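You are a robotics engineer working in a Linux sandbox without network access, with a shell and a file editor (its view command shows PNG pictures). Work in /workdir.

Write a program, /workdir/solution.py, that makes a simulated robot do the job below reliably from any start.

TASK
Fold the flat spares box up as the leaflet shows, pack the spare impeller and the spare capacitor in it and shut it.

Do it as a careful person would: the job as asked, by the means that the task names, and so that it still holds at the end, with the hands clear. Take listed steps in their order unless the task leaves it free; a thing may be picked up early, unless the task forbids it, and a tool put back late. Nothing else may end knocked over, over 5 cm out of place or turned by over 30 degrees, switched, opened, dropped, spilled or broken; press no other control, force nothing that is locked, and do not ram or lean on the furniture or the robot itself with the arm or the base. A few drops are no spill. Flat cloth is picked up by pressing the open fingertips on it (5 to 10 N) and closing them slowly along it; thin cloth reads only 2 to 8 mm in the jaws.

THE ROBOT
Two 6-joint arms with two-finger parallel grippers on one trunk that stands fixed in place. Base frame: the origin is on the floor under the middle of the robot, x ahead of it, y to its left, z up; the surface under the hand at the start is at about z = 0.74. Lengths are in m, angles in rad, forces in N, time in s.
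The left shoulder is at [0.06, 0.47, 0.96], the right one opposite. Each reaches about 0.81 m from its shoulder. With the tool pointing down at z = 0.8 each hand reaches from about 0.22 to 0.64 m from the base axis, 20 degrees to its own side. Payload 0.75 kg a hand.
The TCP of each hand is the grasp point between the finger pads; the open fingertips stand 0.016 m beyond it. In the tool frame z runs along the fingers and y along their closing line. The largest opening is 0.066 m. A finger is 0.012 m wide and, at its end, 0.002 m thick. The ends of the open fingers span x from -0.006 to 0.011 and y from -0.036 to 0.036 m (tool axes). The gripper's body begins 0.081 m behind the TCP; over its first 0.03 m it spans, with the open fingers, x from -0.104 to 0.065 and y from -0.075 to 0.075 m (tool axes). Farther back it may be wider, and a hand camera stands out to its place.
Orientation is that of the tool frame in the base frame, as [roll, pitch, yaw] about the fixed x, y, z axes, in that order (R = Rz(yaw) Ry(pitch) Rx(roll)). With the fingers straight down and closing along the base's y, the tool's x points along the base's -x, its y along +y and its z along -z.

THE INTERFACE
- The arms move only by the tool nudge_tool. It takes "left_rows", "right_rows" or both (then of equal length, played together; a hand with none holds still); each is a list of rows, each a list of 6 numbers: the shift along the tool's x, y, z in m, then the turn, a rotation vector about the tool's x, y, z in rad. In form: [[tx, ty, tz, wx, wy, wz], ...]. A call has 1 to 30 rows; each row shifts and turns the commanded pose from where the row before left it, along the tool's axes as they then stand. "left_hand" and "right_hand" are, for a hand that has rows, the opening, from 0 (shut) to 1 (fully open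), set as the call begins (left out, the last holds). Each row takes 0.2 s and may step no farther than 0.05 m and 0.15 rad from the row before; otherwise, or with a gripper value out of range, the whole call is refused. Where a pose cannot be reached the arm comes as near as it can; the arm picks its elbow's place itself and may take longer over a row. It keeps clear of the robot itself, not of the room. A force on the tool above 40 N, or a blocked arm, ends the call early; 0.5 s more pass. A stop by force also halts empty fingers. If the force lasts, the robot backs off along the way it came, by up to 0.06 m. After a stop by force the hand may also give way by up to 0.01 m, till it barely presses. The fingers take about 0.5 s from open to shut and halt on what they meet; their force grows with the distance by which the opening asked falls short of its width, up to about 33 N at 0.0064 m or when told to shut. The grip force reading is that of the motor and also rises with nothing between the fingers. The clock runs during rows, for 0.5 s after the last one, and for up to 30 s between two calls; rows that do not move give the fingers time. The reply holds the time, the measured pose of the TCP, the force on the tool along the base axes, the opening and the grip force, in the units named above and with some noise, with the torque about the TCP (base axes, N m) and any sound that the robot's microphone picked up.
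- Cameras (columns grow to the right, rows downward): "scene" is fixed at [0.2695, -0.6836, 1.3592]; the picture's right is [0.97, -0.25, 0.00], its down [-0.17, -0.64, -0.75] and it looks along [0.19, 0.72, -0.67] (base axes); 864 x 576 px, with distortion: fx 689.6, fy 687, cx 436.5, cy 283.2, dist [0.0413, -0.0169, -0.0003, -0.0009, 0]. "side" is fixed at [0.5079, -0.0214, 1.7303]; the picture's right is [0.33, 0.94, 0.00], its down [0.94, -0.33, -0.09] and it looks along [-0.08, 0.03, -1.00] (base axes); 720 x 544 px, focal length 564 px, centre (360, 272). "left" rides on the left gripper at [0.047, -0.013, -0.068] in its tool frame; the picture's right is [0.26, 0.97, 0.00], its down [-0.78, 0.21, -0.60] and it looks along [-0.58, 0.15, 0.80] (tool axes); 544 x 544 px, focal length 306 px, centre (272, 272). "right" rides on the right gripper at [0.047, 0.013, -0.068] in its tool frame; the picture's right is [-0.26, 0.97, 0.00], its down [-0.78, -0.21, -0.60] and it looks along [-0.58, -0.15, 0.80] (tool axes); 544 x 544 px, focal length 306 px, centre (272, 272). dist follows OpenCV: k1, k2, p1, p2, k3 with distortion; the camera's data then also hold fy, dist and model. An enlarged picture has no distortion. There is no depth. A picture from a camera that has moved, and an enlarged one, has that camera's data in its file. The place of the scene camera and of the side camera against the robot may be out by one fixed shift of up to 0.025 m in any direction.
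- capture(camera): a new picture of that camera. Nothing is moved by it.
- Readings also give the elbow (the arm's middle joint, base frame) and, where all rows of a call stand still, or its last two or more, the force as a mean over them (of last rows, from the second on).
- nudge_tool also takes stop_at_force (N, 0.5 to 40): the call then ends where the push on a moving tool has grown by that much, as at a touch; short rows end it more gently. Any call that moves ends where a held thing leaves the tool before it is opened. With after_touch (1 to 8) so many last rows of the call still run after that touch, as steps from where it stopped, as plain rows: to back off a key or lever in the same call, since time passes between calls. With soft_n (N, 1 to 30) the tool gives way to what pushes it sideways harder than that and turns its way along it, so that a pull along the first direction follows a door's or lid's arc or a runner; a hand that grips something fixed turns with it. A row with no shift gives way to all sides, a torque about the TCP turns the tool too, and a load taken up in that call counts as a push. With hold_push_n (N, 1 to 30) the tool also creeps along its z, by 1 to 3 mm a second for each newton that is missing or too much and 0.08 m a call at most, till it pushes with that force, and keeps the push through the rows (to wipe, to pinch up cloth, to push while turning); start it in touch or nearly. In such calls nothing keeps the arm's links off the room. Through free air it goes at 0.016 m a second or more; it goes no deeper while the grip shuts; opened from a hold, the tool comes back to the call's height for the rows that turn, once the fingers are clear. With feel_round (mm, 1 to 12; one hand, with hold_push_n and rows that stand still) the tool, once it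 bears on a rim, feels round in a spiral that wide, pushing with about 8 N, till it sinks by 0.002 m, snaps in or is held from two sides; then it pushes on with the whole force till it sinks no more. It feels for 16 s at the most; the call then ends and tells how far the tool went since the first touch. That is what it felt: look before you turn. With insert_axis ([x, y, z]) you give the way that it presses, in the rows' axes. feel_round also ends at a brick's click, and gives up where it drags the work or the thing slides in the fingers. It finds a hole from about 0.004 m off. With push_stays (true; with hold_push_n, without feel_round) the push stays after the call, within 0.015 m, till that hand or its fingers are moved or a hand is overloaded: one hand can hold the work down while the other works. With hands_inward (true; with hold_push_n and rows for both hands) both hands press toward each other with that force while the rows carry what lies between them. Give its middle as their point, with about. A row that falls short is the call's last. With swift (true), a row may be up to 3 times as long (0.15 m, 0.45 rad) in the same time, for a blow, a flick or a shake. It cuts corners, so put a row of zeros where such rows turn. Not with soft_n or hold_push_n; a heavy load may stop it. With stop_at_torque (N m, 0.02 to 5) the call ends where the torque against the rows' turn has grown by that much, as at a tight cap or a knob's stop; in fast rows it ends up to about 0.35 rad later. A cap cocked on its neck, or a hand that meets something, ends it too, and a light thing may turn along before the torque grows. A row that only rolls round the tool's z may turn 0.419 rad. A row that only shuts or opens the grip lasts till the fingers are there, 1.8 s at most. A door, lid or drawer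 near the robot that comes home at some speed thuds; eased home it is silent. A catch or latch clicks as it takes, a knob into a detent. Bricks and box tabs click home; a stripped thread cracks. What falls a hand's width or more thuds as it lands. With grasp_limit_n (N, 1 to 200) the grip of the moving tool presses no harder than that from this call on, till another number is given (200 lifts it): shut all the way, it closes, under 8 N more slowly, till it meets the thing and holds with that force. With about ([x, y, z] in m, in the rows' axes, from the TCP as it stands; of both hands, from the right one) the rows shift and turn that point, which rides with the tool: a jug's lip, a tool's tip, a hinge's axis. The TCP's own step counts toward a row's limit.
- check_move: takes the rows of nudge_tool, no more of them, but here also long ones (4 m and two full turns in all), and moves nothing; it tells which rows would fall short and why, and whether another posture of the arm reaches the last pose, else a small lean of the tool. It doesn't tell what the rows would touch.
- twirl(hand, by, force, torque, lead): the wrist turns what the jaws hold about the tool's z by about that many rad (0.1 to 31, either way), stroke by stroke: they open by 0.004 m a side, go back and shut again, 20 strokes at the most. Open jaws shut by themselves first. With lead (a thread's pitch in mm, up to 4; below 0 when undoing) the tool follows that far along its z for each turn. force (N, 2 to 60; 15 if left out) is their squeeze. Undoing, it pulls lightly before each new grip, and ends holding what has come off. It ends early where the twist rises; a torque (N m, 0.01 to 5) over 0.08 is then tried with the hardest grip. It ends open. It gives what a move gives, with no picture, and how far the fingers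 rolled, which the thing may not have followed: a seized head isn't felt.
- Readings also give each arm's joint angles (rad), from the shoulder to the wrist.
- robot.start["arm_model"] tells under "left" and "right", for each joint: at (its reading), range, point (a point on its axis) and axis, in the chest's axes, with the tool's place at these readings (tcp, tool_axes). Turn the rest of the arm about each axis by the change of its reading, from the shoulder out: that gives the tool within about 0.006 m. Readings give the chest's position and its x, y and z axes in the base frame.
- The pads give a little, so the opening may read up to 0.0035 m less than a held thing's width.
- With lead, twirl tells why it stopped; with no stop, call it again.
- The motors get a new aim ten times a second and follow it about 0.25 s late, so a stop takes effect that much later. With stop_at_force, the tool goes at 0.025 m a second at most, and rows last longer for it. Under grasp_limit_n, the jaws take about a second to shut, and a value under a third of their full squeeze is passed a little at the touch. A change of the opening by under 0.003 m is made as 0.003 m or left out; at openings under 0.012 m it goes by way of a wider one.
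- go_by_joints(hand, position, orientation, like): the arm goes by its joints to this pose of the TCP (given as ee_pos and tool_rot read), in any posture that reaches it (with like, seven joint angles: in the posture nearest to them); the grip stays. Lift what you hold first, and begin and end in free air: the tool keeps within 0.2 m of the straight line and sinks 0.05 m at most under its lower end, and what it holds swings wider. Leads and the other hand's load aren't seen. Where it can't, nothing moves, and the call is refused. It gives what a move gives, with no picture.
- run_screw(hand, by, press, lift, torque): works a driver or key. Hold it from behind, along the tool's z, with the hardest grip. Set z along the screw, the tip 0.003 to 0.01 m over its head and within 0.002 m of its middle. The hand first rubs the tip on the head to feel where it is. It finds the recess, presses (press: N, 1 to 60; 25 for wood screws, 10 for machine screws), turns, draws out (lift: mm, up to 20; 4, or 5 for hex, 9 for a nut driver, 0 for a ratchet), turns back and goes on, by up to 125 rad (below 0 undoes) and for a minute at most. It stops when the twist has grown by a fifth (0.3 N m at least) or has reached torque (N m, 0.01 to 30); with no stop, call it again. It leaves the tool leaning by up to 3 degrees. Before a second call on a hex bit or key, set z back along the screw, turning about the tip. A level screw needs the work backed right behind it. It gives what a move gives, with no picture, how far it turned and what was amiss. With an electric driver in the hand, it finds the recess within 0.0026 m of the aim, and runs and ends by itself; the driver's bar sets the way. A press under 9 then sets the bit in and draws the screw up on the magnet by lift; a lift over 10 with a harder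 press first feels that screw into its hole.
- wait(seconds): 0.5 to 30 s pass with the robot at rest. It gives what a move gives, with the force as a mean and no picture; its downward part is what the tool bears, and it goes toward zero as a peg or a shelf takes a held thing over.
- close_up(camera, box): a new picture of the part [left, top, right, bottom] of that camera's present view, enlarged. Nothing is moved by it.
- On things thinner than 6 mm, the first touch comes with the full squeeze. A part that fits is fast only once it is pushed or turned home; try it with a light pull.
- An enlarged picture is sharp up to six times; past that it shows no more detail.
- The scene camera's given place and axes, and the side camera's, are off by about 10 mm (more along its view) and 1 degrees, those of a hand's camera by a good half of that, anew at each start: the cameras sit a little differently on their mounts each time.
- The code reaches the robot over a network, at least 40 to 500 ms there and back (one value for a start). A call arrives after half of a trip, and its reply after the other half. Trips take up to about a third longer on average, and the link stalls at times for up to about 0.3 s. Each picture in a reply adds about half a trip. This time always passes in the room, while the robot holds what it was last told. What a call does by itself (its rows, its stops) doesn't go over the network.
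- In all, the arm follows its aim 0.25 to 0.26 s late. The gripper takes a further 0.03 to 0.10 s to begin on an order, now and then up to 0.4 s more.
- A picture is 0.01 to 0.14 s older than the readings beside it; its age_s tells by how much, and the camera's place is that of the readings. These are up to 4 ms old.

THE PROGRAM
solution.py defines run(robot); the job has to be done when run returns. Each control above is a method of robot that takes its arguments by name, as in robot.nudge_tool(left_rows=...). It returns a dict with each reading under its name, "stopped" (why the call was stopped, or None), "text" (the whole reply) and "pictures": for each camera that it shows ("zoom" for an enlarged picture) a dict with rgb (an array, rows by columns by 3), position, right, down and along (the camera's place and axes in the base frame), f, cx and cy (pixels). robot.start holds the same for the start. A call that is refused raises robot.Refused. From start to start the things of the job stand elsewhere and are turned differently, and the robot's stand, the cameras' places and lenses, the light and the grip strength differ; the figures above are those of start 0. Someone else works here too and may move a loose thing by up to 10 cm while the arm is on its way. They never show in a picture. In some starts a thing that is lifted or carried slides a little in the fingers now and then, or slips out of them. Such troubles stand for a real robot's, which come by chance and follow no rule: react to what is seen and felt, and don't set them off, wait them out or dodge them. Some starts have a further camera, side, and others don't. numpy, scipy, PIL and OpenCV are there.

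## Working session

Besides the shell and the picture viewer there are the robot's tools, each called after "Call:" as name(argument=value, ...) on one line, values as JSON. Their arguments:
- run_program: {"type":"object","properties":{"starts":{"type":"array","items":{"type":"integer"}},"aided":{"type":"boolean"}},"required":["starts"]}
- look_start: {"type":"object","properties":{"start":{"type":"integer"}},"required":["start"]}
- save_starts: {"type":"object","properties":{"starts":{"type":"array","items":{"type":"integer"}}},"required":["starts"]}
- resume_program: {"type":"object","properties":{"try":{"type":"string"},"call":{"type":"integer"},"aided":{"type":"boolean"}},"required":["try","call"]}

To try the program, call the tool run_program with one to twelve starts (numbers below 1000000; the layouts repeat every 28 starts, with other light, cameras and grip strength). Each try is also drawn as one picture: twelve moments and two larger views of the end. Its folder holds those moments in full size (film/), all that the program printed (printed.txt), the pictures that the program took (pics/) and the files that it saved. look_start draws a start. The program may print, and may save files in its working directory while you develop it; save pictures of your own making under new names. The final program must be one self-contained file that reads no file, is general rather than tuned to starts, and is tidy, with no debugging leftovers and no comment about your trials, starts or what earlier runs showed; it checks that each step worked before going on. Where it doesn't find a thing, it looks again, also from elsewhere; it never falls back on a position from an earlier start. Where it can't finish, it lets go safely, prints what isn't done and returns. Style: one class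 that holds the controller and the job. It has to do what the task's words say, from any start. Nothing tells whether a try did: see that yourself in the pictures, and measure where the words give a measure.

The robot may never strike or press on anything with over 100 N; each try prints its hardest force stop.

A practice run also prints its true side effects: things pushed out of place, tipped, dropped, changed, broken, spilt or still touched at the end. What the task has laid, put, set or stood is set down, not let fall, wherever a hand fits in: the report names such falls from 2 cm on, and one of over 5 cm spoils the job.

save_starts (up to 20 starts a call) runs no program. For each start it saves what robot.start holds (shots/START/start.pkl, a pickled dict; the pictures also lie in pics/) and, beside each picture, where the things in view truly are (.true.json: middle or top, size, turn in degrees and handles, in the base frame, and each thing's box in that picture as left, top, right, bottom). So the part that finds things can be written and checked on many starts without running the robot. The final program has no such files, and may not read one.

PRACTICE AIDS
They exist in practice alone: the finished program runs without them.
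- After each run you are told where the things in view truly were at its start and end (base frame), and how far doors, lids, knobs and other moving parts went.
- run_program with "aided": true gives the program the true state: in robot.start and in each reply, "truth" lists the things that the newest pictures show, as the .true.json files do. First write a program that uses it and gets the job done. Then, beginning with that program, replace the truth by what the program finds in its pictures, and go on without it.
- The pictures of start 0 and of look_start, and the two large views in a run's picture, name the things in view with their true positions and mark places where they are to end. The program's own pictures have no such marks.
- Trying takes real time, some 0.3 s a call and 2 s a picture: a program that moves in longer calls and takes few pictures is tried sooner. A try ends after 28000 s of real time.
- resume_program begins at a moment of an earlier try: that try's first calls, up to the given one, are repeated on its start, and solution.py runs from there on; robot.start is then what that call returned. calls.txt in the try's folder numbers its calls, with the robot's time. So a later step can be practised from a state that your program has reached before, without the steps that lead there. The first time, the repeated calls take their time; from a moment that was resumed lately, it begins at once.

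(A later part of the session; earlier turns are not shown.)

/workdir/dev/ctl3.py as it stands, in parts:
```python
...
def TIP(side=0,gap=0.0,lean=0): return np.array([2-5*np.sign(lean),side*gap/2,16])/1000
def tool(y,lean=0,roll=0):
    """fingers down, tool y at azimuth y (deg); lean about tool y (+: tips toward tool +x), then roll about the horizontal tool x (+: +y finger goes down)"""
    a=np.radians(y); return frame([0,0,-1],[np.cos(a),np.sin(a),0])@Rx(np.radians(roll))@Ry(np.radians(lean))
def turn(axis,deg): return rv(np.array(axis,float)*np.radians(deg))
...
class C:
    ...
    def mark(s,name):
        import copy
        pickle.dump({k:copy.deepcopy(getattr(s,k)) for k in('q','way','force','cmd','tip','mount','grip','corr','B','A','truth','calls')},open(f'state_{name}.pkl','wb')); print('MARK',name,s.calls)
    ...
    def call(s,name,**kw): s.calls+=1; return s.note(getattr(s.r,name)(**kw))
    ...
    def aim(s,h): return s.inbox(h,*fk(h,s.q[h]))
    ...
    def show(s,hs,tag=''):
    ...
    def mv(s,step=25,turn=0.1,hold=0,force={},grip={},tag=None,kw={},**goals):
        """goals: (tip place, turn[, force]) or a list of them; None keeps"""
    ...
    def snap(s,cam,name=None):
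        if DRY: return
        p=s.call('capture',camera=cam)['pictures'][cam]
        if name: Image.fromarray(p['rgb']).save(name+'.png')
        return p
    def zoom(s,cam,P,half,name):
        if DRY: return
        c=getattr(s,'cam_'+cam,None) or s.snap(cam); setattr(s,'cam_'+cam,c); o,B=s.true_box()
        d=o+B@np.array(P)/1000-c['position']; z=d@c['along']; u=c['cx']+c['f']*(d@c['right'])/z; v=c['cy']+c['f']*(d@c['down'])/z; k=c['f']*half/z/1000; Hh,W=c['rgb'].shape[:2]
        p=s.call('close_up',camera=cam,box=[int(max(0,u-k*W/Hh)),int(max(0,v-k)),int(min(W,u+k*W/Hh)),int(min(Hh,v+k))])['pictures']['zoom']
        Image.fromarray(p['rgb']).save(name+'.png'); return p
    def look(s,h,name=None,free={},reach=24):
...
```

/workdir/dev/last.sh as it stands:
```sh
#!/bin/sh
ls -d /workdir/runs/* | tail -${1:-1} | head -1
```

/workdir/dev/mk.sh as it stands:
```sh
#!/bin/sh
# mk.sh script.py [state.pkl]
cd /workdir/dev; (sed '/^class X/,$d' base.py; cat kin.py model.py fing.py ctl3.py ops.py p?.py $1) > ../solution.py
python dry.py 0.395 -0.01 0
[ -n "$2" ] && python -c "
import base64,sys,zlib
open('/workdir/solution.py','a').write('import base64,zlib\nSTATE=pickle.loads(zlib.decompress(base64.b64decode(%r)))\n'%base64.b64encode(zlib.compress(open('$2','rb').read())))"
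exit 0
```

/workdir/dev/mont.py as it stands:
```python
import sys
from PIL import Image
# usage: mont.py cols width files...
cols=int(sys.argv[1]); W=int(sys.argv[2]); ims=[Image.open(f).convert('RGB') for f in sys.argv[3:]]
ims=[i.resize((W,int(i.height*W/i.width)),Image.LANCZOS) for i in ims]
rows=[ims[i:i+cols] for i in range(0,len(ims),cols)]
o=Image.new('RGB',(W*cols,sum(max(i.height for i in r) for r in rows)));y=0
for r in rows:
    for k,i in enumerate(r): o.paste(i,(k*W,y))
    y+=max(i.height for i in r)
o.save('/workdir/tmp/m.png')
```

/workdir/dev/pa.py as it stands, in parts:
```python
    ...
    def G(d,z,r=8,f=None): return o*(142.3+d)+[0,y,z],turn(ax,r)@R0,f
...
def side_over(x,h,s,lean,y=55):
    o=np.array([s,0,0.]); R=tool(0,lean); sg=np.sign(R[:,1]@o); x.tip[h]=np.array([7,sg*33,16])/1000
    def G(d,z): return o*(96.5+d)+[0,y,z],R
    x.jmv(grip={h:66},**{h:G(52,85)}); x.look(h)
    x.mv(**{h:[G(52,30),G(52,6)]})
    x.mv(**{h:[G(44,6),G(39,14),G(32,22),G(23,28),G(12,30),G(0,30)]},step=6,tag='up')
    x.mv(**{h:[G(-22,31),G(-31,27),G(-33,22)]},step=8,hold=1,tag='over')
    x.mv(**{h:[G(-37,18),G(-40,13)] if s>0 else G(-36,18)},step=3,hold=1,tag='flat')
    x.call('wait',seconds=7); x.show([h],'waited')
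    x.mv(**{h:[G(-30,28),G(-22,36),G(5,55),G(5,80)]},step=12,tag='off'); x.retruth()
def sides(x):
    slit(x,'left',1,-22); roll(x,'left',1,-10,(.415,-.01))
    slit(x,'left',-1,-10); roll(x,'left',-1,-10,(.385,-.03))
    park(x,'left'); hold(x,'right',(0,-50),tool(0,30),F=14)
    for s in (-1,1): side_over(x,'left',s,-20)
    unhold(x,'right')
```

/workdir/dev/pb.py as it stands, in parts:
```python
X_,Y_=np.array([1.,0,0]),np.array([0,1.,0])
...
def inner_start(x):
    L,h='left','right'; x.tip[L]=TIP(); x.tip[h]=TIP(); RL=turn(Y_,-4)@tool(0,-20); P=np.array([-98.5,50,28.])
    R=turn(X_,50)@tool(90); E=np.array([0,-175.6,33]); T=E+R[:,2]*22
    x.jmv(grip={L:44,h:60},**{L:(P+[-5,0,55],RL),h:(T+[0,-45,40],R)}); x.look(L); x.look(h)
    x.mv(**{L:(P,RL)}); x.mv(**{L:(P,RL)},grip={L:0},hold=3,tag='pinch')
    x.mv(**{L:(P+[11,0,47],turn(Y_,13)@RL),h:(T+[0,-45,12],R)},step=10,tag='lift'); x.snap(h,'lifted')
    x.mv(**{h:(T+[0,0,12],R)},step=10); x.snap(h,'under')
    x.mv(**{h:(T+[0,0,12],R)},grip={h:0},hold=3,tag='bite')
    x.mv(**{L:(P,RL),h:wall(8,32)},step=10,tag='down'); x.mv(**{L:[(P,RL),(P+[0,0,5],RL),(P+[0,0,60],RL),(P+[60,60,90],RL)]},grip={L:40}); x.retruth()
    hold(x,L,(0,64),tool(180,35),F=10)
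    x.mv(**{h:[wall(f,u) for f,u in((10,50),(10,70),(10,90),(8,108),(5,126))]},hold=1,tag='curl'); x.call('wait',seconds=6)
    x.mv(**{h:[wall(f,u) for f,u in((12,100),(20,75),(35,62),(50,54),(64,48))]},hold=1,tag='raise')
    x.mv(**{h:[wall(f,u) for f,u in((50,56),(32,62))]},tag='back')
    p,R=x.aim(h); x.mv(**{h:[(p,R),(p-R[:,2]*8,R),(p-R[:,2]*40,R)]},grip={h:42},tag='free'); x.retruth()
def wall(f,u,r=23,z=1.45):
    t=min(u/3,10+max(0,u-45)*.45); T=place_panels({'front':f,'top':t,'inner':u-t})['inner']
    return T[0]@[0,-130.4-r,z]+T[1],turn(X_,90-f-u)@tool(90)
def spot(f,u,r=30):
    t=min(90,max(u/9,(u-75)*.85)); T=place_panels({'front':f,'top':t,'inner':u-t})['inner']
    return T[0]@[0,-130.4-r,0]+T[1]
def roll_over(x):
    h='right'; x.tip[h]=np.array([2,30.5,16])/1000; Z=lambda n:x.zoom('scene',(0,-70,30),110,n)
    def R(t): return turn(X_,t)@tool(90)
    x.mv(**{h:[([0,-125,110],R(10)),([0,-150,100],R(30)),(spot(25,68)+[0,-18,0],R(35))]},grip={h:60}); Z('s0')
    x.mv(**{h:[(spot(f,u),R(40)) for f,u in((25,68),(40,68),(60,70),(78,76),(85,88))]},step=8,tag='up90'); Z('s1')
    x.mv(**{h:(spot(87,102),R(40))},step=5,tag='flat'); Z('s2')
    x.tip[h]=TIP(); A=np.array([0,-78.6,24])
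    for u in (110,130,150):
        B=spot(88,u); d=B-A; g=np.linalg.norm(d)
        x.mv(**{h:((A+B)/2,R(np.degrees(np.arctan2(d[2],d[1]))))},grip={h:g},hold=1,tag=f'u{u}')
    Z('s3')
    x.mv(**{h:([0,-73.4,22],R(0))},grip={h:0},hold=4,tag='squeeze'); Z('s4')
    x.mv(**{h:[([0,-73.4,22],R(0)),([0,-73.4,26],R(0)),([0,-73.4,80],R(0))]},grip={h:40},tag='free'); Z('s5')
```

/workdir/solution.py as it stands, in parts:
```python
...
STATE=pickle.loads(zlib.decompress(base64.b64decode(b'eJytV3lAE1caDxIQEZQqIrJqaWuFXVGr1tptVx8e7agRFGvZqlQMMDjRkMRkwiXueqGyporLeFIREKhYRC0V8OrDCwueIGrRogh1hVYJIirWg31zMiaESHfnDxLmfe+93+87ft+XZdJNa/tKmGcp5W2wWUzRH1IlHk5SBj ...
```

```bash
cd /workdir; d=$(dev/last.sh); tail -n +21 $d/log.txt; python dev/mont.py 3 450 $d/s[0-5].png
```

```text
  look l 50 80 0.91 [-5 -3  0] [0 1 1]
up l -103,52,29 e -7,-3,-1 F -10,9,4 g 66.0/0 | side-=82 @[390, -27, 741] 0 0
over l -71,51,23 e -8,-4,1 F -12,11,10 g 66.0/0 | ear-=-6 rear-=-6 side-=138 @[391, -27, 741] 0 0
flat l -69,51,21 e -9,-4,3 F -15,13,11 g 66.0/0 | ear-=-16 rear-=-16 side-=142 @[392, -27, 741] 0 0
waited l -67,51,20 e -6,-4,2 F -12,11,9 g 66.0/0 | ear-=-26 rear-=-26 side-=146 
off l -102,54,80 e 0,-1,0 F 0,1,-5 g 66.0/0 | ear-=-11 rear-=-11 side-=86 
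  look l 58 72 0.8 [ -1 -11   3] [0 0 0]
up l 106,59,36 e 10,4,6 F 16,-9,-2 g 66.0/0 | side+=72 @[390, -25, 741] 1 0
over l 68,55,26 e 5,0,4 F 5,-1,8 g 66.0/0 | side+=134 rear+=-0 
flat l 67,54,23 e 10,-1,10 F 9,-2,12 g 66.0/0 | ear+=-10 side+=140 rear+=-10 
waited l 66,54,22 e 9,-1,9 F 6,-2,11 g 66.0/0 | ear+=-18 side+=142 rear+=-18 
off l 102,56,80 e 0,1,0 F -1,1,-6 g 66.0/0 | ear+=-5 side+=84 rear+=-5 @[389, -25, 741] 1 0
MARK sides 65
  look l 67 164 0.81 [10  5  2] [0 0 0]
  look r 71 39 0.83 [1 5 7] [2 1 0]
pinch r -98,-110,34 e -2,-1,-1 F -7,-9,3 g 1.8/33 | ear-=2 side-=90 @[385, -27, 742] 0 0
twist r -85,-37,34 e 0,3,-1 F 6,11,0 g 2.0/33 | ear-=157 @[387, -29, 742] 1 0
free r -61,-72,91 e 0,0,1 F 0,0,-5 g 25.7/0 | ear-=82 side-=86 
  look r 78 104 0.75 [ -1 -12  -5] [-2 -1  0]
pinch r 98,-108,34 e 1,2,-1 F 14,10,-4 g 1.8/33 | ear+=0 side+=90 
twist r 85,-45,32 e 1,-6,-3 F -16,-19,3 g 2.0/33 | ear+=157 side+=88 @[387, -28, 741] 1 0
free r 61,-72,90 e 0,0,0 F -1,-1,-4 g 25.7/0 | ear+=82 side+=84 @[387, -28, 742] 1 0
MARK ears 84
  look l 86 79 0.92 [-9  7  0] [0 1 1]
  look r 87 112 0.99 [-13   4  -4] [0 0 1]
pinch l -97,48,28 e 2,-2,0 F -5,6,3 g 1.8/33 |  @[389, -28, 742] 1 0
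lift l -87,50,74 e 1,0,-1 F -7,8,1 g 1.8/33 |  @[390, -27, 767] 0 12
lift r 1,-205,29 e 1,-1,-2 F -6,-1,6 g 59.8/0 |  
bite r 5,-158,31 e 5,1,0 F -4,-2,6 g 5.9/33 | inner=15 top=12 side-=89 @[390, -23, 765] 1 11
down l -98,52,28 e 1,2,0 F -1,7,17 g 2.0/33 | inner=21 top=14 front=3 side-=87 @[389, -21, 741] 2 0
down r 5,-151,26 e 5,-3,1 F -6,-10,7 g 2.0/32 |  
  look l 99 41 0.45 [0 0 0] [ 0  1 -2]
hold l 4,64,2 e 4,0,-1 F 0,4,15 g 66.0/0 |  @[389, -16, 741] 2 0
curl r -4,-109,26 e -4,4,-2 F -11,-13,5 g 2.0/33 | inner=112 top=11 front=5 @[393, -16, 741] 4 0
raise r -2,-93,67 e -2,-3,-4 F -14,-18,1 g 2.0/33 | inner=60 top=3 front=51 ear-=83 side-=84 @[396, -14, 742] 5 0
back r 0,-120,53 e 0,-1,-1 F 11,9,-3 g 2.0/33 | inner=65 front=26 ear-=82 @[396, -14, 741] 4 0
free r 2,-115,93 e 2,2,-1 F -1,-1,-5 g 41.8/0 | top=1 front=22 @[395, -14, 741] 4 0
MARK inner 107
up90 r 15,-71,60 e 15,-20,-1 F -8,-29,16 g 61.8/6 | inner=68 front=25 @[400, -8, 741] 7 0
flat r 19,-71,49 e 19,-24,-3 F -5,-27,11 g 62.0/7 | front=13 @[400, -6, 741] 8 0
u110 r 21,-75,51 e 21,-12,15 F -1,-17,8 g 39.8/3 | inner=62 top=0 front=51 @[400, 3, 741] 11 0
STOP stopped in row 4 (right hand): the held thing left the tool; the commanded pose is now the measured 
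u130 r 21,-79,42 e 0,0,0 F 1,1,-1 g 31.9/1 | inner=59 front=48 side+=83 side-=83 @[401, 3, 741] 11 0
u150 r 11,-69,40 e 11,-2,15 F -6,-12,4 g 22.2/2 | inner=54 front=55 @[395, 13, 741] 9 0
squeeze r 4,-70,33 e 4,3,11 F -9,-10,2 g 2.2/33 | inner=44 front=46 side-=82 @[393, 29, 742] 6 0
free r 3,-69,94 e 3,4,14 F -1,-1,-5 g 40.3/0 | inner=54 front=27 @[393, 30, 741] 6 0
MARK front 122
```

View /workdir/tmp/m.png

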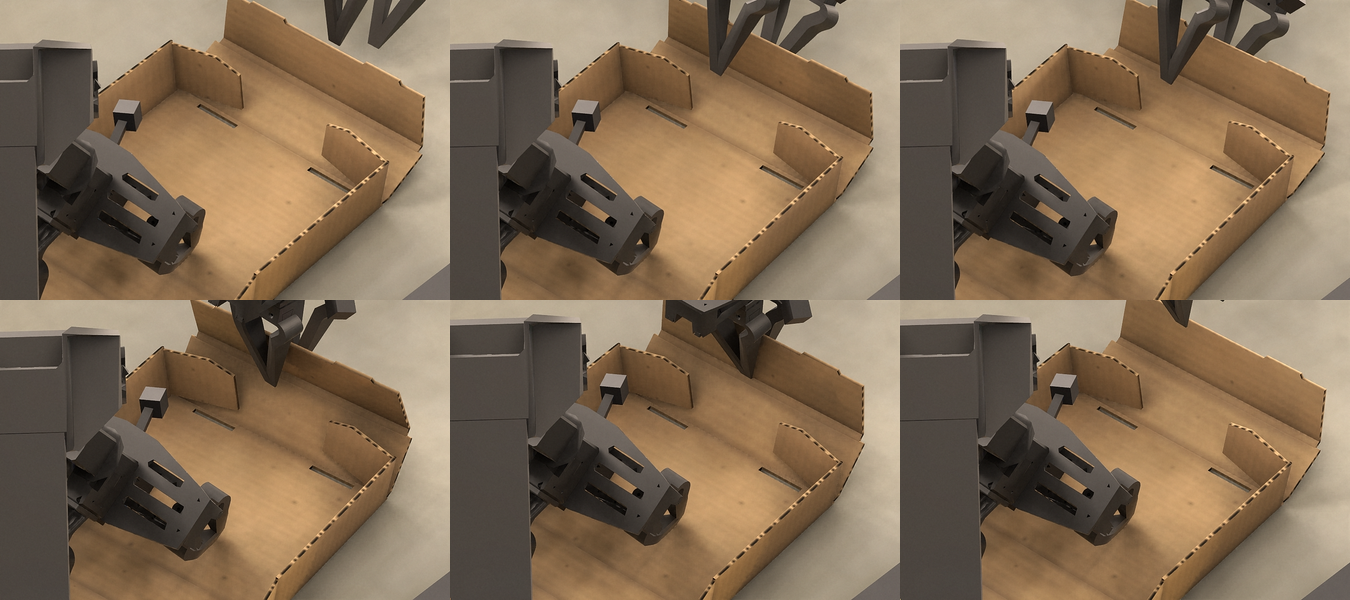

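```bash
cd /workdir/dev; cat > e27.py <<'E'
def run(robot):
    x=C(robot,STATE)
    h='right'; x.tip[h]=np.array([2,30.5,16])/1000; Z=lambda n:x.zoom('scene',(0,-100,40),80,n)
    def R(t): return turn(X_,t)@tool(90)
    x.mv(**{h:[([0,-125,110],R(10)),([0,-150,100],R(30)),(spot(25,68)+[0,-18,0],R(35))]},grip={h:60},tag='a'); Z('s0'); x.look(h,'s1',reach=0)
    x.mv(**{h:(spot(25,68),R(40))},step=8,tag='b'); Z('s2'); x.snap(h,'s3')
    x.mv(**{h:(spot(40,68),R(40))},step=8,tag='c'); Z('s4'); x.snap(h,'s5')
E
./mk.sh e27.py ../runs/040_start5/state_inner.pkl; sed -n '104,109p' ../runs/040_start5/calls.txt | cut -c1-150
```

```text
time 8
104 188.7 s wait
105 191.9 s nudge_tool
106 193.4 s nudge_tool
107 195.0 s nudge_tool
108 197.4 s nudge_tool
109 197.5 s capture
```

Call:
resume_program(try="040_start5", call=107, aided=true)

```text
start 5: the program ran to its end; ended at 202 s after 10 calls; force stops 0; side effects: sp box is still touched; sp box inner is still touched; picture: runs/041_start5/film.png
truly, at the start (base frame, m): flat spares box middle [0.387, -0.017, 0.741], turned -14.0 degrees; spare impeller middle [0.534, -0.287, 0.752], turned -124.0 degrees; flat spares box inside top [0.387, -0.015, 0.743], turned -14.0 degrees; spare capacitor middle [0.41, 0.456, 0.752], turned 113.0 degrees; flat spares box inner wall middle [0.349, -0.166, 0.741], turned to 0.0 degrees (shut 90.0, open 0.0); flat spares box wall top middle [0.355, -0.14, 0.741], turned to -0.0 degrees (shut 90.0, open 0.0); flat spares box front wall middle [0.362, -0.114, 0.741], turned to -0.0 degrees (shut 90.0, open 0.0); flat spares box right front ear middle [0.478, -0.146, 0.741], turned to -0.0 degrees (shut 90.0, open 0.0); flat spares box left front ear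 middle [0.245, -0.087, 0.741], turned to -0.0 degrees (shut 90.0, open 0.0); flat spares box right side middle [0.503, -0.047, 0.741], turned to 0.0 degrees (shut 90.0, open 0.0); flat spares box left lid wing middle [0.329, 0.202, 0.741], turned to 0.0 degrees (shut 90.0, open 0.0); flat spares box left back ear middle [0.295, 0.109, 0.741], turned to 0.0 degrees (shut 90.0, open 0.0); flat spares box lid middle [0.435, 0.172, 0.741], turned to 0.0 degrees (shut 90.0, open 0.0); flat spares box left side middle [0.27, 0.012, 0.741], turned to 0.0 degrees (shut 90.0, open 0.0); flat spares box back wall middle [0.411, 0.08, 0.741], turned to -0.0 degrees (shut 90.0, open 0.0); flat spares box lid flap middle [0.457, 0.26, 0.741], turned to 0.0 degrees (shut 90.0, open 0.0)
truly, at the end (base frame, m): flat spares box middle [0.395, -0.014, 0.741], turned 4.0 degrees; spare impeller middle [0.534, -0.287, 0.752], turned -124.0 degrees; flat spares box inside top [0.395, -0.013, 0.743], turned 4.0 degrees; spare capacitor middle [0.41, 0.456, 0.752], turned 113.0 degrees; flat spares box inner wall middle [0.404, -0.129, 0.789], turned to 80.2 degrees (shut 90.0, open 0.0); flat spares box wall top middle [0.405, -0.135, 0.766], turned to 2.4 degrees (shut 90.0, open 0.0); flat spares box back wall middle [0.388, 0.086, 0.741], turned to 0.1 degrees (shut 90.0, open 0.0); flat spares box front wall middle [0.403, -0.111, 0.753], turned to 28.5 degrees (shut 90.0, open 0.0); flat spares box right front ear middle [0.471, -0.086, 0.768], turned to 82.2 degrees (shut 90.0, open 0.0); flat spares box right back ear middle [0.489, 0.093, 0.764], turned to -4.8 degrees (shut 90.0, open 0.0); flat spares box left front ear middle [0.331, -0.097, 0.768], turned to 81.5 degrees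 (shut 90.0, open 0.0); flat spares box right side middle [0.494, -0.007, 0.765], turned to 83.6 degrees (shut 90.0, open 0.0); flat spares box left back ear middle [0.285, 0.077, 0.764], turned to -10.6 degrees (shut 90.0, open 0.0); flat spares box left side middle [0.297, -0.022, 0.765], turned to 84.4 degrees (shut 90.0, open 0.0); flat spares box lid middle [0.381, 0.18, 0.742], turned to -0.1 degrees (shut 90.0, open 0.0); flat spares box right lid wing middle [0.49, 0.192, 0.742], turned to 0.5 degrees (shut 90.0, open 0.0)
truly, parts that move: flat spares box inner wall turns from 90 (shut) to 0 (open) degrees: 0 at the start, 0 to 114 on the way, 80.2 at the end; flat spares box wall top turns from 90 (shut) to 0 (open) degrees: -0 at the start, -0 to 14 on the way, 2.4 at the end; flat spares box front wall turns from 90 (shut) to 0 (open) degrees: -0 at the start, -0.8 to 51.1 on the way, 28.5 at the end; flat spares box right front ear turns from 90 (shut) to 0 (open) degrees: -0 at the start, -17.6 to 157.3 on the way, 82.2 at the end; flat spares box left front ear turns from 90 (shut) to 0 (open) degrees: -0 at the start, -26 to 157.1 on the way, 81.5 at the end; flat spares box right side turns from 90 (shut) to 0 (open) degrees: 0 at the start, -1.1 to 142.5 on the way, 83.6 at the end; flat spares box left lid wing turns from 90 (shut) to 0 (open) degrees: 0 at the start, 0 to 0.7 on the way, 0.7 at the end; flat spares box left back ear turns from 90 (shut) to 0 (open) degrees: 0 at the start, -26 to 3.5 on the way, -10.6 at the end
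```

```bash
cd /workdir; d=$(dev/last.sh); cat $d/log.txt; python dev/mont.py 3 450 $d/s[024].png $d/s[135].png
```

```text
a r 0,-144,54 e 0,-1,-1 F 2,1,3 g 59.8/0 | inner=65 top=1 front=22 ear+=82 ear-=82 side+=84 rear-=-11 side-=84 rear+=-5 @[395, -14, 741] 4 0
  look r 111 49 0.96 [6 1 1] [-1  0 -1]
b r 0,-127,54 e 0,-2,-1 F 3,0,3 g 59.8/0 | inner=69 
c r 2,-110,64 e 2,-1,-2 F -1,-2,-5 g 59.8/0 | inner=80 top=2 front=28 
```

View /workdir/tmp/m.png

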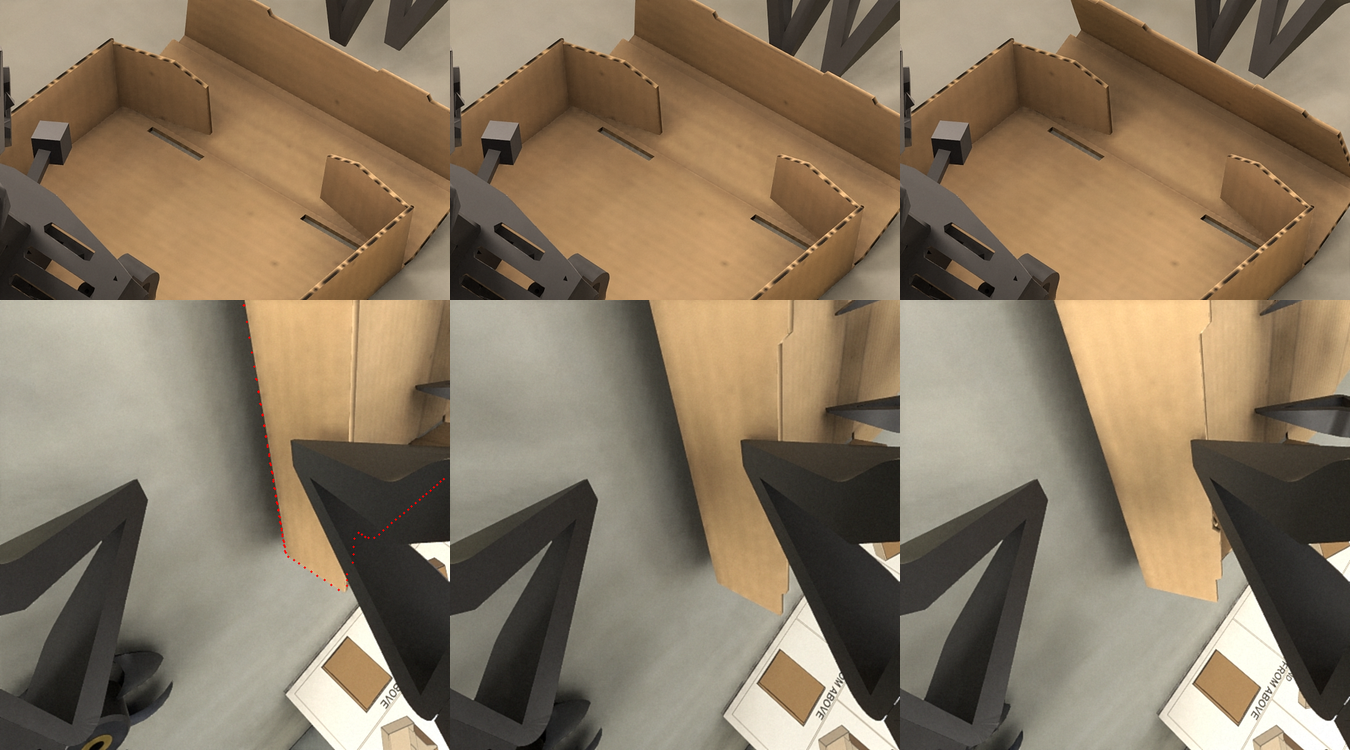

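```bash
cd /workdir/dev; python - <<'E'
s=open('pb.py').read()
a=s.index("    x.mv(**{h:[wall(f,u) for f,u in((10,50)"); b=s.index("    p,R=x.aim(h); x.mv(**{h:[(p,R),(p-R[:,2]*8")
s=s[:a]+"""    x.mv(**{h:[wall(f,u) for f,u in((20,30),(35,28),(50,26),(65,24),(80,22),(92,20))]},hold=1,tag='raise'); x.call('wait',seconds=5)
    x.mv(**{h:[wall(f,u) for f,u in((78,35),(64,55),(52,72),(44,88))]},hold=1,tag='curl'); x.call('wait',seconds=5)
    x.mv(**{h:[wall(f,u) for f,u in((48,70),(50,50))]},tag='back')
"""+s[b:]
a=s.index("    x.mv(**{h:[([0,-125,110]"); b=s.index("    x.tip[h]=TIP(); A=")
s=s[:a]+"""    x.mv(**{h:[([0,-110,120],R(10)),([0,-140,110],R(30)),(spot(48,48,16)+[0,-20,0],R(35))]},grip={h:60}); x.look(h,'s0',reach=0)
    x.mv(**{h:[(spot(f,u,16),R(35)) for f,u in((48,48),(60,50),(74,52),(86,56))]},step=8,tag='up90'); Z('s1')
    x.mv(**{h:[(spot(88,75,22),R(40)),(spot(88,100,28),R(40))]},step=5,tag='flat'); Z('s2')
"""+s[b:]
open('pb.py','w').write(s)
E
cat > e28.py <<'E'
def run(robot):
    x=C(robot,STATE)
    inner_start(x); x.mark('inner')
    roll_over(x); x.mark('front')
E
./mk.sh e28.py ../runs/040_start5/state_ears.pkl
```

```text
Traceback (most recent call last):
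  File "/workdir/dev/dry.py", line 24, in <module>
    f=Fake([float(v) for v in sys.argv[1:4]] or (0.405,-0.05,0)); M['run'](f); print('time',round(f.t))
                                                                  ~~~~~~~~^^^
  File "<string>", line 518, in run
  File "<string>", line 494, in inner_start
  File "<string>", line 352, in mv
  File "<string>", line 272, in solve
  File "<string>", line 216, in ikn
RuntimeError: out of reach right [ 0.397  -0.0963  0.8095]
```

Call:
resume_program(try="040_start5", call=84, aided=true)

```text
start 5: the program crashed; ended at 186 s after 19 calls; force stops 0; side effects: sp box is still touched; sp box inner is still touched; picture: runs/042_start5/film.png
truly, at the start (base frame, m): flat spares box middle [0.387, -0.017, 0.741], turned -14.0 degrees; spare impeller middle [0.534, -0.287, 0.752], turned -124.0 degrees; flat spares box inside top [0.387, -0.015, 0.743], turned -14.0 degrees; spare capacitor middle [0.41, 0.456, 0.752], turned 113.0 degrees; flat spares box inner wall middle [0.349, -0.166, 0.741], turned to 0.0 degrees (shut 90.0, open 0.0); flat spares box wall top middle [0.355, -0.14, 0.741], turned to -0.0 degrees (shut 90.0, open 0.0); flat spares box front wall middle [0.362, -0.114, 0.741], turned to -0.0 degrees (shut 90.0, open 0.0); flat spares box right front ear middle [0.478, -0.146, 0.741], turned to -0.0 degrees (shut 90.0, open 0.0); flat spares box left front ear middle [0.245, -0.087, 0.741], turned to -0.0 degrees (shut 90.0, open 0.0); flat spares box right side middle [0.503, -0.047, 0.741], turned to 0.0 degrees (shut 90.0, open 0.0); flat spares box left lid wing middle [0.329, 0.202, 0.741], turned to 0.0 degrees (shut 90.0, open 0.0); flat spares box left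 back ear middle [0.295, 0.109, 0.741], turned to 0.0 degrees (shut 90.0, open 0.0); flat spares box lid middle [0.435, 0.172, 0.741], turned to 0.0 degrees (shut 90.0, open 0.0); flat spares box left side middle [0.27, 0.012, 0.741], turned to 0.0 degrees (shut 90.0, open 0.0); flat spares box back wall middle [0.411, 0.08, 0.741], turned to -0.0 degrees (shut 90.0, open 0.0); flat spares box lid flap middle [0.457, 0.26, 0.741], turned to 0.0 degrees (shut 90.0, open 0.0)
truly, at the end (base frame, m): flat spares box middle [0.394, -0.013, 0.741], turned 5.0 degrees; spare impeller middle [0.534, -0.287, 0.752], turned -124.0 degrees; flat spares box inside top [0.394, -0.011, 0.743], turned 5.0 degrees; spare capacitor middle [0.41, 0.456, 0.752], turned 113.0 degrees; flat spares box inner wall middle [0.4, -0.082, 0.817], turned to 16.2 degrees (shut 90.0, open 0.0); flat spares box back wall middle [0.386, 0.087, 0.741], turned to 0.1 degrees (shut 90.0, open 0.0); flat spares box wall top middle [0.401, -0.091, 0.792], turned to 7.7 degrees (shut 90.0, open 0.0); flat spares box front wall middle [0.401, -0.091, 0.765], turned to 87.5 degrees (shut 90.0, open 0.0); flat spares box right front ear middle [0.471, -0.081, 0.769], turned to 89.1 degrees (shut 90.0, open 0.0); flat spares box right back ear middle [0.487, 0.095, 0.764], turned to -4.8 degrees (shut 90.0, open 0.0); flat spares box left front ear middle [0.33, -0.092, 0.768], turned to 89.2 degrees (shut 90.0, open 0.0); flat spares box right side middle [0.494, -0.005, 0.765], turned to 82.0 degrees (shut 90.0, open 0.0); flat spares box left back ear middle [0.282, 0.077, 0.764], turned to -10.6 degrees (shut 90.0, open 0.0); flat spares box left side middle [0.295, -0.022, 0.765], turned to 82.9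 degrees (shut 90.0, open 0.0); flat spares box lid middle [0.378, 0.181, 0.742], turned to -0.1 degrees (shut 90.0, open 0.0); flat spares box right lid wing middle [0.487, 0.194, 0.742], turned to 0.5 degrees (shut 90.0, open 0.0)
truly, parts that move: flat spares box inner wall turns from 90 (shut) to 0 (open) degrees: 0 at the start, 0 to 21.6 on the way, 16.2 at the end; flat spares box wall top turns from 90 (shut) to 0 (open) degrees: -0 at the start, -0 to 13.9 on the way, 7.7 at the end; flat spares box front wall turns from 90 (shut) to 0 (open) degrees: -0 at the start, -0.3 to 87.5 on the way, 87.5 at the end; flat spares box right front ear turns from 90 (shut) to 0 (open) degrees: -0 at the start, -17.6 to 157.3 on the way, 89.1 at the end; flat spares box left front ear turns from 90 (shut) to 0 (open) degrees: -0 at the start, -26 to 157.1 on the way, 89.2 at the end; flat spares box right side turns from 90 (shut) to 0 (open) degrees: 0 at the start, -1.1 to 142.5 on the way, 82 at the end; flat spares box left lid wing turns from 90 (shut) to 0 (open) degrees: 0 at the start, 0 to 0.7 on the way, 0.7 at the end; flat spares box left back ear turns from 90 (shut) to 0 (open) degrees: 0 at the start, -26 to 3.5 on the way, -10.6 at the end
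Traceback (most recent call last):
  File "solution.py", line 518, in run
    inner_start(x); x.mark('inner')
    ~~~~~~~~~~~^^^
  File "solution.py", line 494, in inner_start
    x.mv(**{h:[wall(f,u) for f,u in((78,35),(64,55),(52,72),(44,88))]},hold=1,tag='curl'); x.call('wait',seconds=5)
    ~~~~^^^^^^^^^^^^^^^^^^^^^^^^^^^^^^^^^^^^^^^^^^^^^^^^^^^^^^^^^^^^^^^^^^^^^^^^^^^^^^^^^
  File "solution.py", line 352, in mv
    near[h]=s.solve(h,p+(p1-p)*i/n,R@rv(w*i/n),near[h]); qs[h].append(near[h]); fs[h].append(f+(f1-f)*i/n)
            ~~~~~~~^^^^^^^^^^^^^^^^^^^^^^^^^^^^^^^^^^^^
  File "solution.py", line 272, in solve
    q=ik(h,p,R) if near is None else ikn(h,p,R,near)
                                     ~~~^^^^^^^^^^^^
  File "solution.py", line 216, in ikn
    if q is None: raise RuntimeError(f'out of reach {h} {p}')
                  ^^^^^^^^^^^^^^^^^^^^^^^^^^^^^^^^^^^^^^^^^^^
RuntimeError: out of reach right [ 0.4074 -0.1048  0.8165]
```

```bash
cd /workdir; d=$(dev/last.sh); tail -n +8 $d/log.txt; python dev/mont.py 3 450 $d/s[0-5].png
```

```text
down r 6,-151,26 e 6,-4,1 F -7,-9,8 g 2.0/33 |  
  look l 99 39 0.44 [0 0 0] [ 0  0 -1]
raise r -3,-63,78 e -3,2,1 F -14,-17,5 g 2.0/33 | inner=16 top=8 front=87 ear+=89 ear-=89 side+=82 side-=83 @[394, -13, 741] 5 0Traceback (most recent call last):
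  File "/workdir/dev/mont.py", line 4, in <module>
    cols=int(sys.argv[1]); W=int(sys.argv[2]); ims=[Image.open(f).convert('RGB') for f in sys.argv[3:]]
                                                    ~~~~~~~~~~^^^
    fp = builtins.open(filename, "rb")
FileNotFoundError: [Errno 2] No such file or directory: '/workdir/runs/042_start5/s[0-5].png'
```

View /workdir/tmp/m.png

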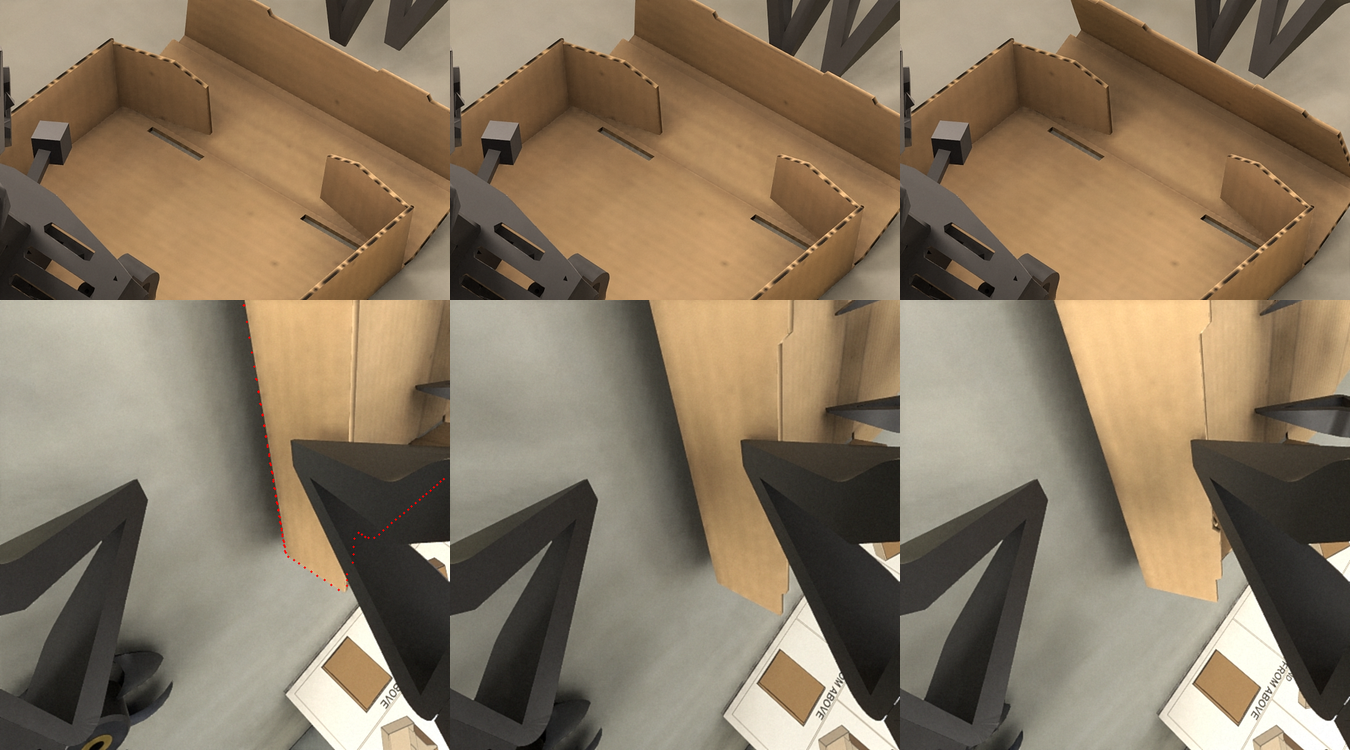

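```bash
cd /workdir/dev; sed -i 's/((78,35),(64,55),(52,72),(44,88))/((75,35),(60,55),(48,72),(41,85))/' pb.py; ./mk.sh e28.py ../runs/040_start5/state_ears.pkl
```

```text
   !! curl r.limit=5 r.reach=15
MARK inner 20
MARK front 28
time 64
```

Call:
resume_program(try="040_start5", call=84, aided=true)

```text
start 5: the program ran to its end; ended at 214 s after 38 calls; force stops 0; side effects: sp box is still touched; picture: runs/043_start5/film.png
truly, at the start (base frame, m): flat spares box middle [0.387, -0.017, 0.741], turned -14.0 degrees; spare impeller middle [0.534, -0.287, 0.752], turned -124.0 degrees; flat spares box inside top [0.387, -0.015, 0.743], turned -14.0 degrees; spare capacitor middle [0.41, 0.456, 0.752], turned 113.0 degrees; flat spares box inner wall middle [0.349, -0.166, 0.741], turned to 0.0 degrees (shut 90.0, open 0.0); flat spares box wall top middle [0.355, -0.14, 0.741], turned to -0.0 degrees (shut 90.0, open 0.0); flat spares box front wall middle [0.362, -0.114, 0.741], turned to -0.0 degrees (shut 90.0, open 0.0); flat spares box right front ear middle [0.478, -0.146, 0.741], turned to -0.0 degrees (shut 90.0, open 0.0); flat spares box left front ear middle [0.245, -0.087, 0.741], turned to -0.0 degrees (shut 90.0, open 0.0); flat spares box right side middle [0.503, -0.047, 0.741], turned to 0.0 degrees (shut 90.0, open 0.0); flat spares box left lid wing middle [0.329, 0.202, 0.741], turned to 0.0 degrees (shut 90.0, open 0.0); flat spares box left back ear middle [0.295, 0.109, 0.741], turned to 0.0 degrees (shut 90.0, open 0.0); flat spares box lid middle [0.435, 0.172, 0.741], turned to 0.0 degrees (shut 90.0, open 0.0); flat spares box left side middle [0.27, 0.012, 0.741], turned to 0.0 degrees (shut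 90.0, open 0.0); flat spares box back wall middle [0.411, 0.08, 0.741], turned to -0.0 degrees (shut 90.0, open 0.0); flat spares box lid flap middle [0.457, 0.26, 0.741], turned to 0.0 degrees (shut 90.0, open 0.0)
truly, at the end (base frame, m): flat spares box middle [0.397, -0.015, 0.741], turned 5.0 degrees; spare impeller middle [0.534, -0.287, 0.752], turned -124.0 degrees; flat spares box inside top [0.397, -0.014, 0.743], turned 5.0 degrees; spare capacitor middle [0.41, 0.456, 0.752], turned 113.0 degrees; flat spares box back wall middle [0.389, 0.085, 0.741], turned to 0.1 degrees (shut 90.0, open 0.0); flat spares box inner wall middle [0.405, -0.114, 0.805], turned to 60.7 degrees (shut 90.0, open 0.0); flat spares box wall top middle [0.405, -0.122, 0.782], turned to 3.2 degrees (shut 90.0, open 0.0); flat spares box front wall middle [0.404, -0.106, 0.76], turned to 52.3 degrees (shut 90.0, open 0.0); flat spares box right front ear middle [0.473, -0.086, 0.768], turned to 82.9 degrees (shut 90.0, open 0.0); flat spares box right back ear middle [0.49, 0.092, 0.765], turned to -4.7 degrees (shut 90.0, open 0.0); flat spares box left front ear middle [0.334, -0.097, 0.767], turned to 83.6 degrees (shut 90.0, open 0.0); flat spares box right side middle [0.495, -0.007, 0.765], turned to 84.2 degrees (shut 90.0, open 0.0); flat spares box left back ear middle [0.286, 0.076, 0.764], turned to -10.6 degrees (shut 90.0, open 0.0); flat spares box left side middle [0.299, -0.023, 0.765], turned to 85.1 degrees (shut 90.0, open 0.0); flat spares box lid middle [0.381, 0.179, 0.742], turned to -0.1 degrees (shut 90.0, open 0.0); flat spares box right lid wing middle [0.491, 0.191, 0.742], turned to 0.4 degrees (shut 90.0, open 0.0)
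truly, parts that move: flat spares box inner wall turns from 90 (shut) to 0 (open) degrees: 0 at the start, 0 to 106.9 on the way, 60.7 at the end; flat spares box wall top turns from 90 (shut) to 0 (open) degrees: -0 at the start, -0 to 14.4 on the way, 3.2 at the end; flat spares box front wall turns from 90 (shut) to 0 (open) degrees: -0 at the start, -1.3 to 92.9 on the way, 52.3 at the end; flat spares box right front ear turns from 90 (shut) to 0 (open) degrees: -0 at the start, -0 to 107.5 on the way, 82.9 at the end; flat spares box left front ear turns from 90 (shut) to 0 (open) degrees: -0 at the start, -0 to 108.4 on the way, 83.6 at the end; flat spares box right side turns from 90 (shut) to 0 (open) degrees: 0 at the start, 0 to 84.6 on the way, 84.2 at the end; flat spares box left lid wing turns from 90 (shut) to 0 (open) degrees: 0 at the start, 0 to 0.7 on the way, 0.7 at the end; flat spares box left back ear turns from 90 (shut) to 0 (open) degrees: 0 at the start, -10.6 to 0 on the way, -10.6 at the end
```

```bash
cd /workdir; d=$(dev/last.sh); tail -n +8 $d/log.txt; rm tmp/m.png; python dev/mont.py 3 450 $d/s[0-5].png
```

```text
down r 5,-151,26 e 5,-4,1 F -6,-10,7 g 2.0/33 |  
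  look l 99 37 0.44 [0 0 0] [ 0  0 -2]
raise r -4,-64,78 e -4,2,2 F -13,-17,4 g 2.0/33 | inner=16 top=8 front=86 ear+=89 ear-=89 side+=82 side-=83 @[396, -14, 741] 4 0
curl r -1,-97,57 e -1,4,0 F -11,-14,3 g 2.0/33 | inner=69 top=14 front=40 ear+=82 ear-=82 @[396, -15, 741] 4 0
back r -1,-106,67 e -1,0,1 F 8,9,1 g 2.0/33 | inner=48 top=5 front=46 @[396, -16, 741] 4 0
free r -1,-98,106 e -1,1,1 F -1,-1,-5 g 41.8/0 | inner=40 top=3 
MARK inner 107
  look r 109 101 0.95 [ 1 -3  3] [ 1 -1 -1]
up90 r 1,-69,66 e 1,-1,0 F -9,-7,5 g 59.8/0 | inner=43 top=5 front=90 ear+=90 ear-=90 side+=81 side-=82 
flat r 4,-49,56 e 4,-1,4 F -8,-7,8 g 60.1/0 | inner=74 top=14 front=93 ear+=108 ear-=108 
u110 r 4,-63,40 e 4,0,5 F -3,-6,1 g 39.4/1 | inner=82 ear-=105 
u130 r 3,-63,42 e 3,1,12 F -14,-14,16 g 33.7/6 | inner=87 top=12 ear+=106 side+=82 
u150 r 2,-63,44 e 2,4,18 F -17,-16,21 g 29.7/19 | inner=96 top=7 front=92 ear+=104 ear-=102 side-=83 @[397, -15, 741] 4 0
squeeze r 2,-65,44 e 2,8,22 F -11,-10,23 g 26.6/33 | inner=107 top=1 ear+=101 ear-=99 side+=85 side-=84 @[397, -15, 741] 5 0
free r -1,-74,79 e -1,0,-1 F -1,0,-5 g 40.5/0 | inner=61 top=3 front=52 ear+=83 ear-=84 side-=85 
MARK front 122
```

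View /workdir/tmp/m.png

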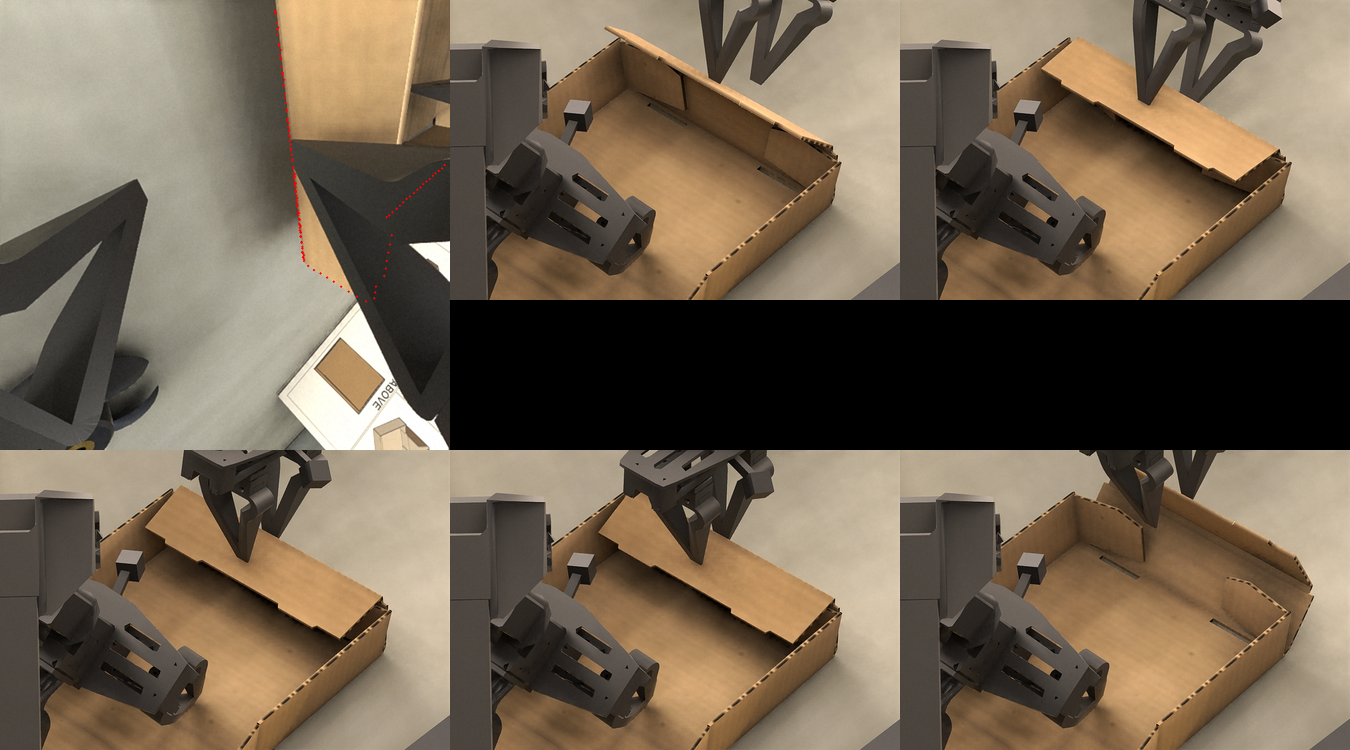

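```bash
cd /workdir/dev; python - <<'E'
s=open('pa.py').read()
a=s.index("    x.mv(**{h:[G(-37,18),G(-40,13)]"); b=s.index("    x.mv(**{h:[G(-30,28)")
s=s[:a]+"""    z=18 if s<0 else 13
    for k in range(5):
        x.mv(**{h:G(-37-k*.5,z-2*k)},step=3,hold=1,tag='flat')
        x.call('wait',seconds=4); x.show([h],'waited')
"""+s[b:]
open('pa.py','w').write(s)
E
cat > e25.py <<'E'
def run(robot):
    x=C(robot,STATE)
    sides(x); x.mark('sides'); x.zoom('scene',(0,0,30),180,'s0')
E
./mk.sh e25.py ../runs/033_start5/state_placed.pkl
```

```text
MARK sides 55
time 126
```

Call:
resume_program(try="033_start5", call=15, aided=true)

```text
start 5: the program ran to its end; ended at 154 s after 67 calls; force stops 0; side effects: none; picture: runs/044_start5/film.png
truly, at the start (base frame, m): flat spares box middle [0.387, -0.017, 0.741], turned -14.0 degrees; spare impeller middle [0.534, -0.287, 0.752], turned -124.0 degrees; flat spares box inside top [0.387, -0.015, 0.743], turned -14.0 degrees; spare capacitor middle [0.41, 0.456, 0.752], turned 113.0 degrees; flat spares box inner wall middle [0.349, -0.166, 0.741], turned to 0.0 degrees (shut 90.0, open 0.0); flat spares box wall top middle [0.355, -0.14, 0.741], turned to -0.0 degrees (shut 90.0, open 0.0); flat spares box front wall middle [0.362, -0.114, 0.741], turned to -0.0 degrees (shut 90.0, open 0.0); flat spares box right front ear middle [0.478, -0.146, 0.741], turned to -0.0 degrees (shut 90.0, open 0.0); flat spares box left front ear middle [0.245, -0.087, 0.741], turned to -0.0 degrees (shut 90.0, open 0.0); flat spares box right side middle [0.503, -0.047, 0.741], turned to 0.0 degrees (shut 90.0, open 0.0); flat spares box left lid wing middle [0.329, 0.202, 0.741], turned to 0.0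 degrees (shut 90.0, open 0.0); flat spares box left back ear middle [0.295, 0.109, 0.741], turned to 0.0 degrees (shut 90.0, open 0.0); flat spares box lid middle [0.435, 0.172, 0.741], turned to 0.0 degrees (shut 90.0, open 0.0); flat spares box left side middle [0.27, 0.012, 0.741], turned to 0.0 degrees (shut 90.0, open 0.0); flat spares box back wall middle [0.411, 0.08, 0.741], turned to -0.0 degrees (shut 90.0, open 0.0); flat spares box lid flap middle [0.457, 0.26, 0.741], turned to 0.0 degrees (shut 90.0, open 0.0)
truly, at the end (base frame, m): flat spares box middle [0.391, -0.025, 0.742], turned 3.0 degrees; spare impeller middle [0.534, -0.287, 0.752], turned -124.0 degrees; flat spares box inside top [0.391, -0.023, 0.743], turned 3.0 degrees; spare capacitor middle [0.41, 0.456, 0.752], turned 113.0 degrees; flat spares box right back ear middle [0.485, 0.08, 0.765], turned to -1.0 degrees (shut 90.0, open 0.0); flat spares box right side middle [0.49, -0.019, 0.765], turned to 83.7 degrees (shut 90.0, open 0.0); flat spares box front wall middle [0.396, -0.125, 0.742], turned to 0.0 degrees (shut 90.0, open 0.0); flat spares box wall top middle [0.398, -0.152, 0.742], turned to 0.2 degrees (shut 90.0, open 0.0); flat spares box right front ear middle [0.496, -0.122, 0.765], turned to -1.0 degrees (shut 90.0, open 0.0); flat spares box inner wall middle [0.399, -0.178, 0.742], turned to 0.0 degrees (shut 90.0, open 0.0); flat spares box left side middle [0.295, -0.03, 0.765], turned to 91.8 degrees (shut 90.0, open 0.0); flat spares box back wall middle [0.386, 0.075, 0.742], turned to -0.0 degrees (shut 90.0, open 0.0); flat spares box left front ear middle [0.286, -0.129, 0.765], turned to -29.7 degrees (shut 90.0, open 0.0); flat spares box right lid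 wing middle [0.49, 0.179, 0.742], turned to 0.5 degrees (shut 90.0, open 0.0); flat spares box lid middle [0.381, 0.17, 0.742], turned to 0.0 degrees (shut 90.0, open 0.0); flat spares box left back ear middle [0.277, 0.066, 0.765], turned to -29.7 degrees (shut 90.0, open 0.0)
truly, parts that move: flat spares box inner wall turns from 90 (shut) to 0 (open) degrees: 0 at the start, 0 to 0 on the way, 0 at the end; flat spares box wall top turns from 90 (shut) to 0 (open) degrees: -0 at the start, -0 to 0.2 on the way, 0.2 at the end; flat spares box front wall turns from 90 (shut) to 0 (open) degrees: -0 at the start, -0.1 to 0.1 on the way, 0 at the end; flat spares box right front ear turns from 90 (shut) to 0 (open) degrees: -0 at the start, -13.4 to 0.1 on the way, -1 at the end; flat spares box left front ear turns from 90 (shut) to 0 (open) degrees: -0 at the start, -61.4 to 0.2 on the way, -29.7 at the end; flat spares box right side turns from 90 (shut) to 0 (open) degrees: 0 at the start, -1 to 140.9 on the way, 83.7 at the end; flat spares box left lid wing turns from 90 (shut) to 0 (open) degrees: 0 at the start, 0 to 0.7 on the way, 0.7 at the end; flat spares box left back ear turns from 90 (shut) to 0 (open) degrees: 0 at the start, -61.3 to 2.3 on the way, -29.7 at the end
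```

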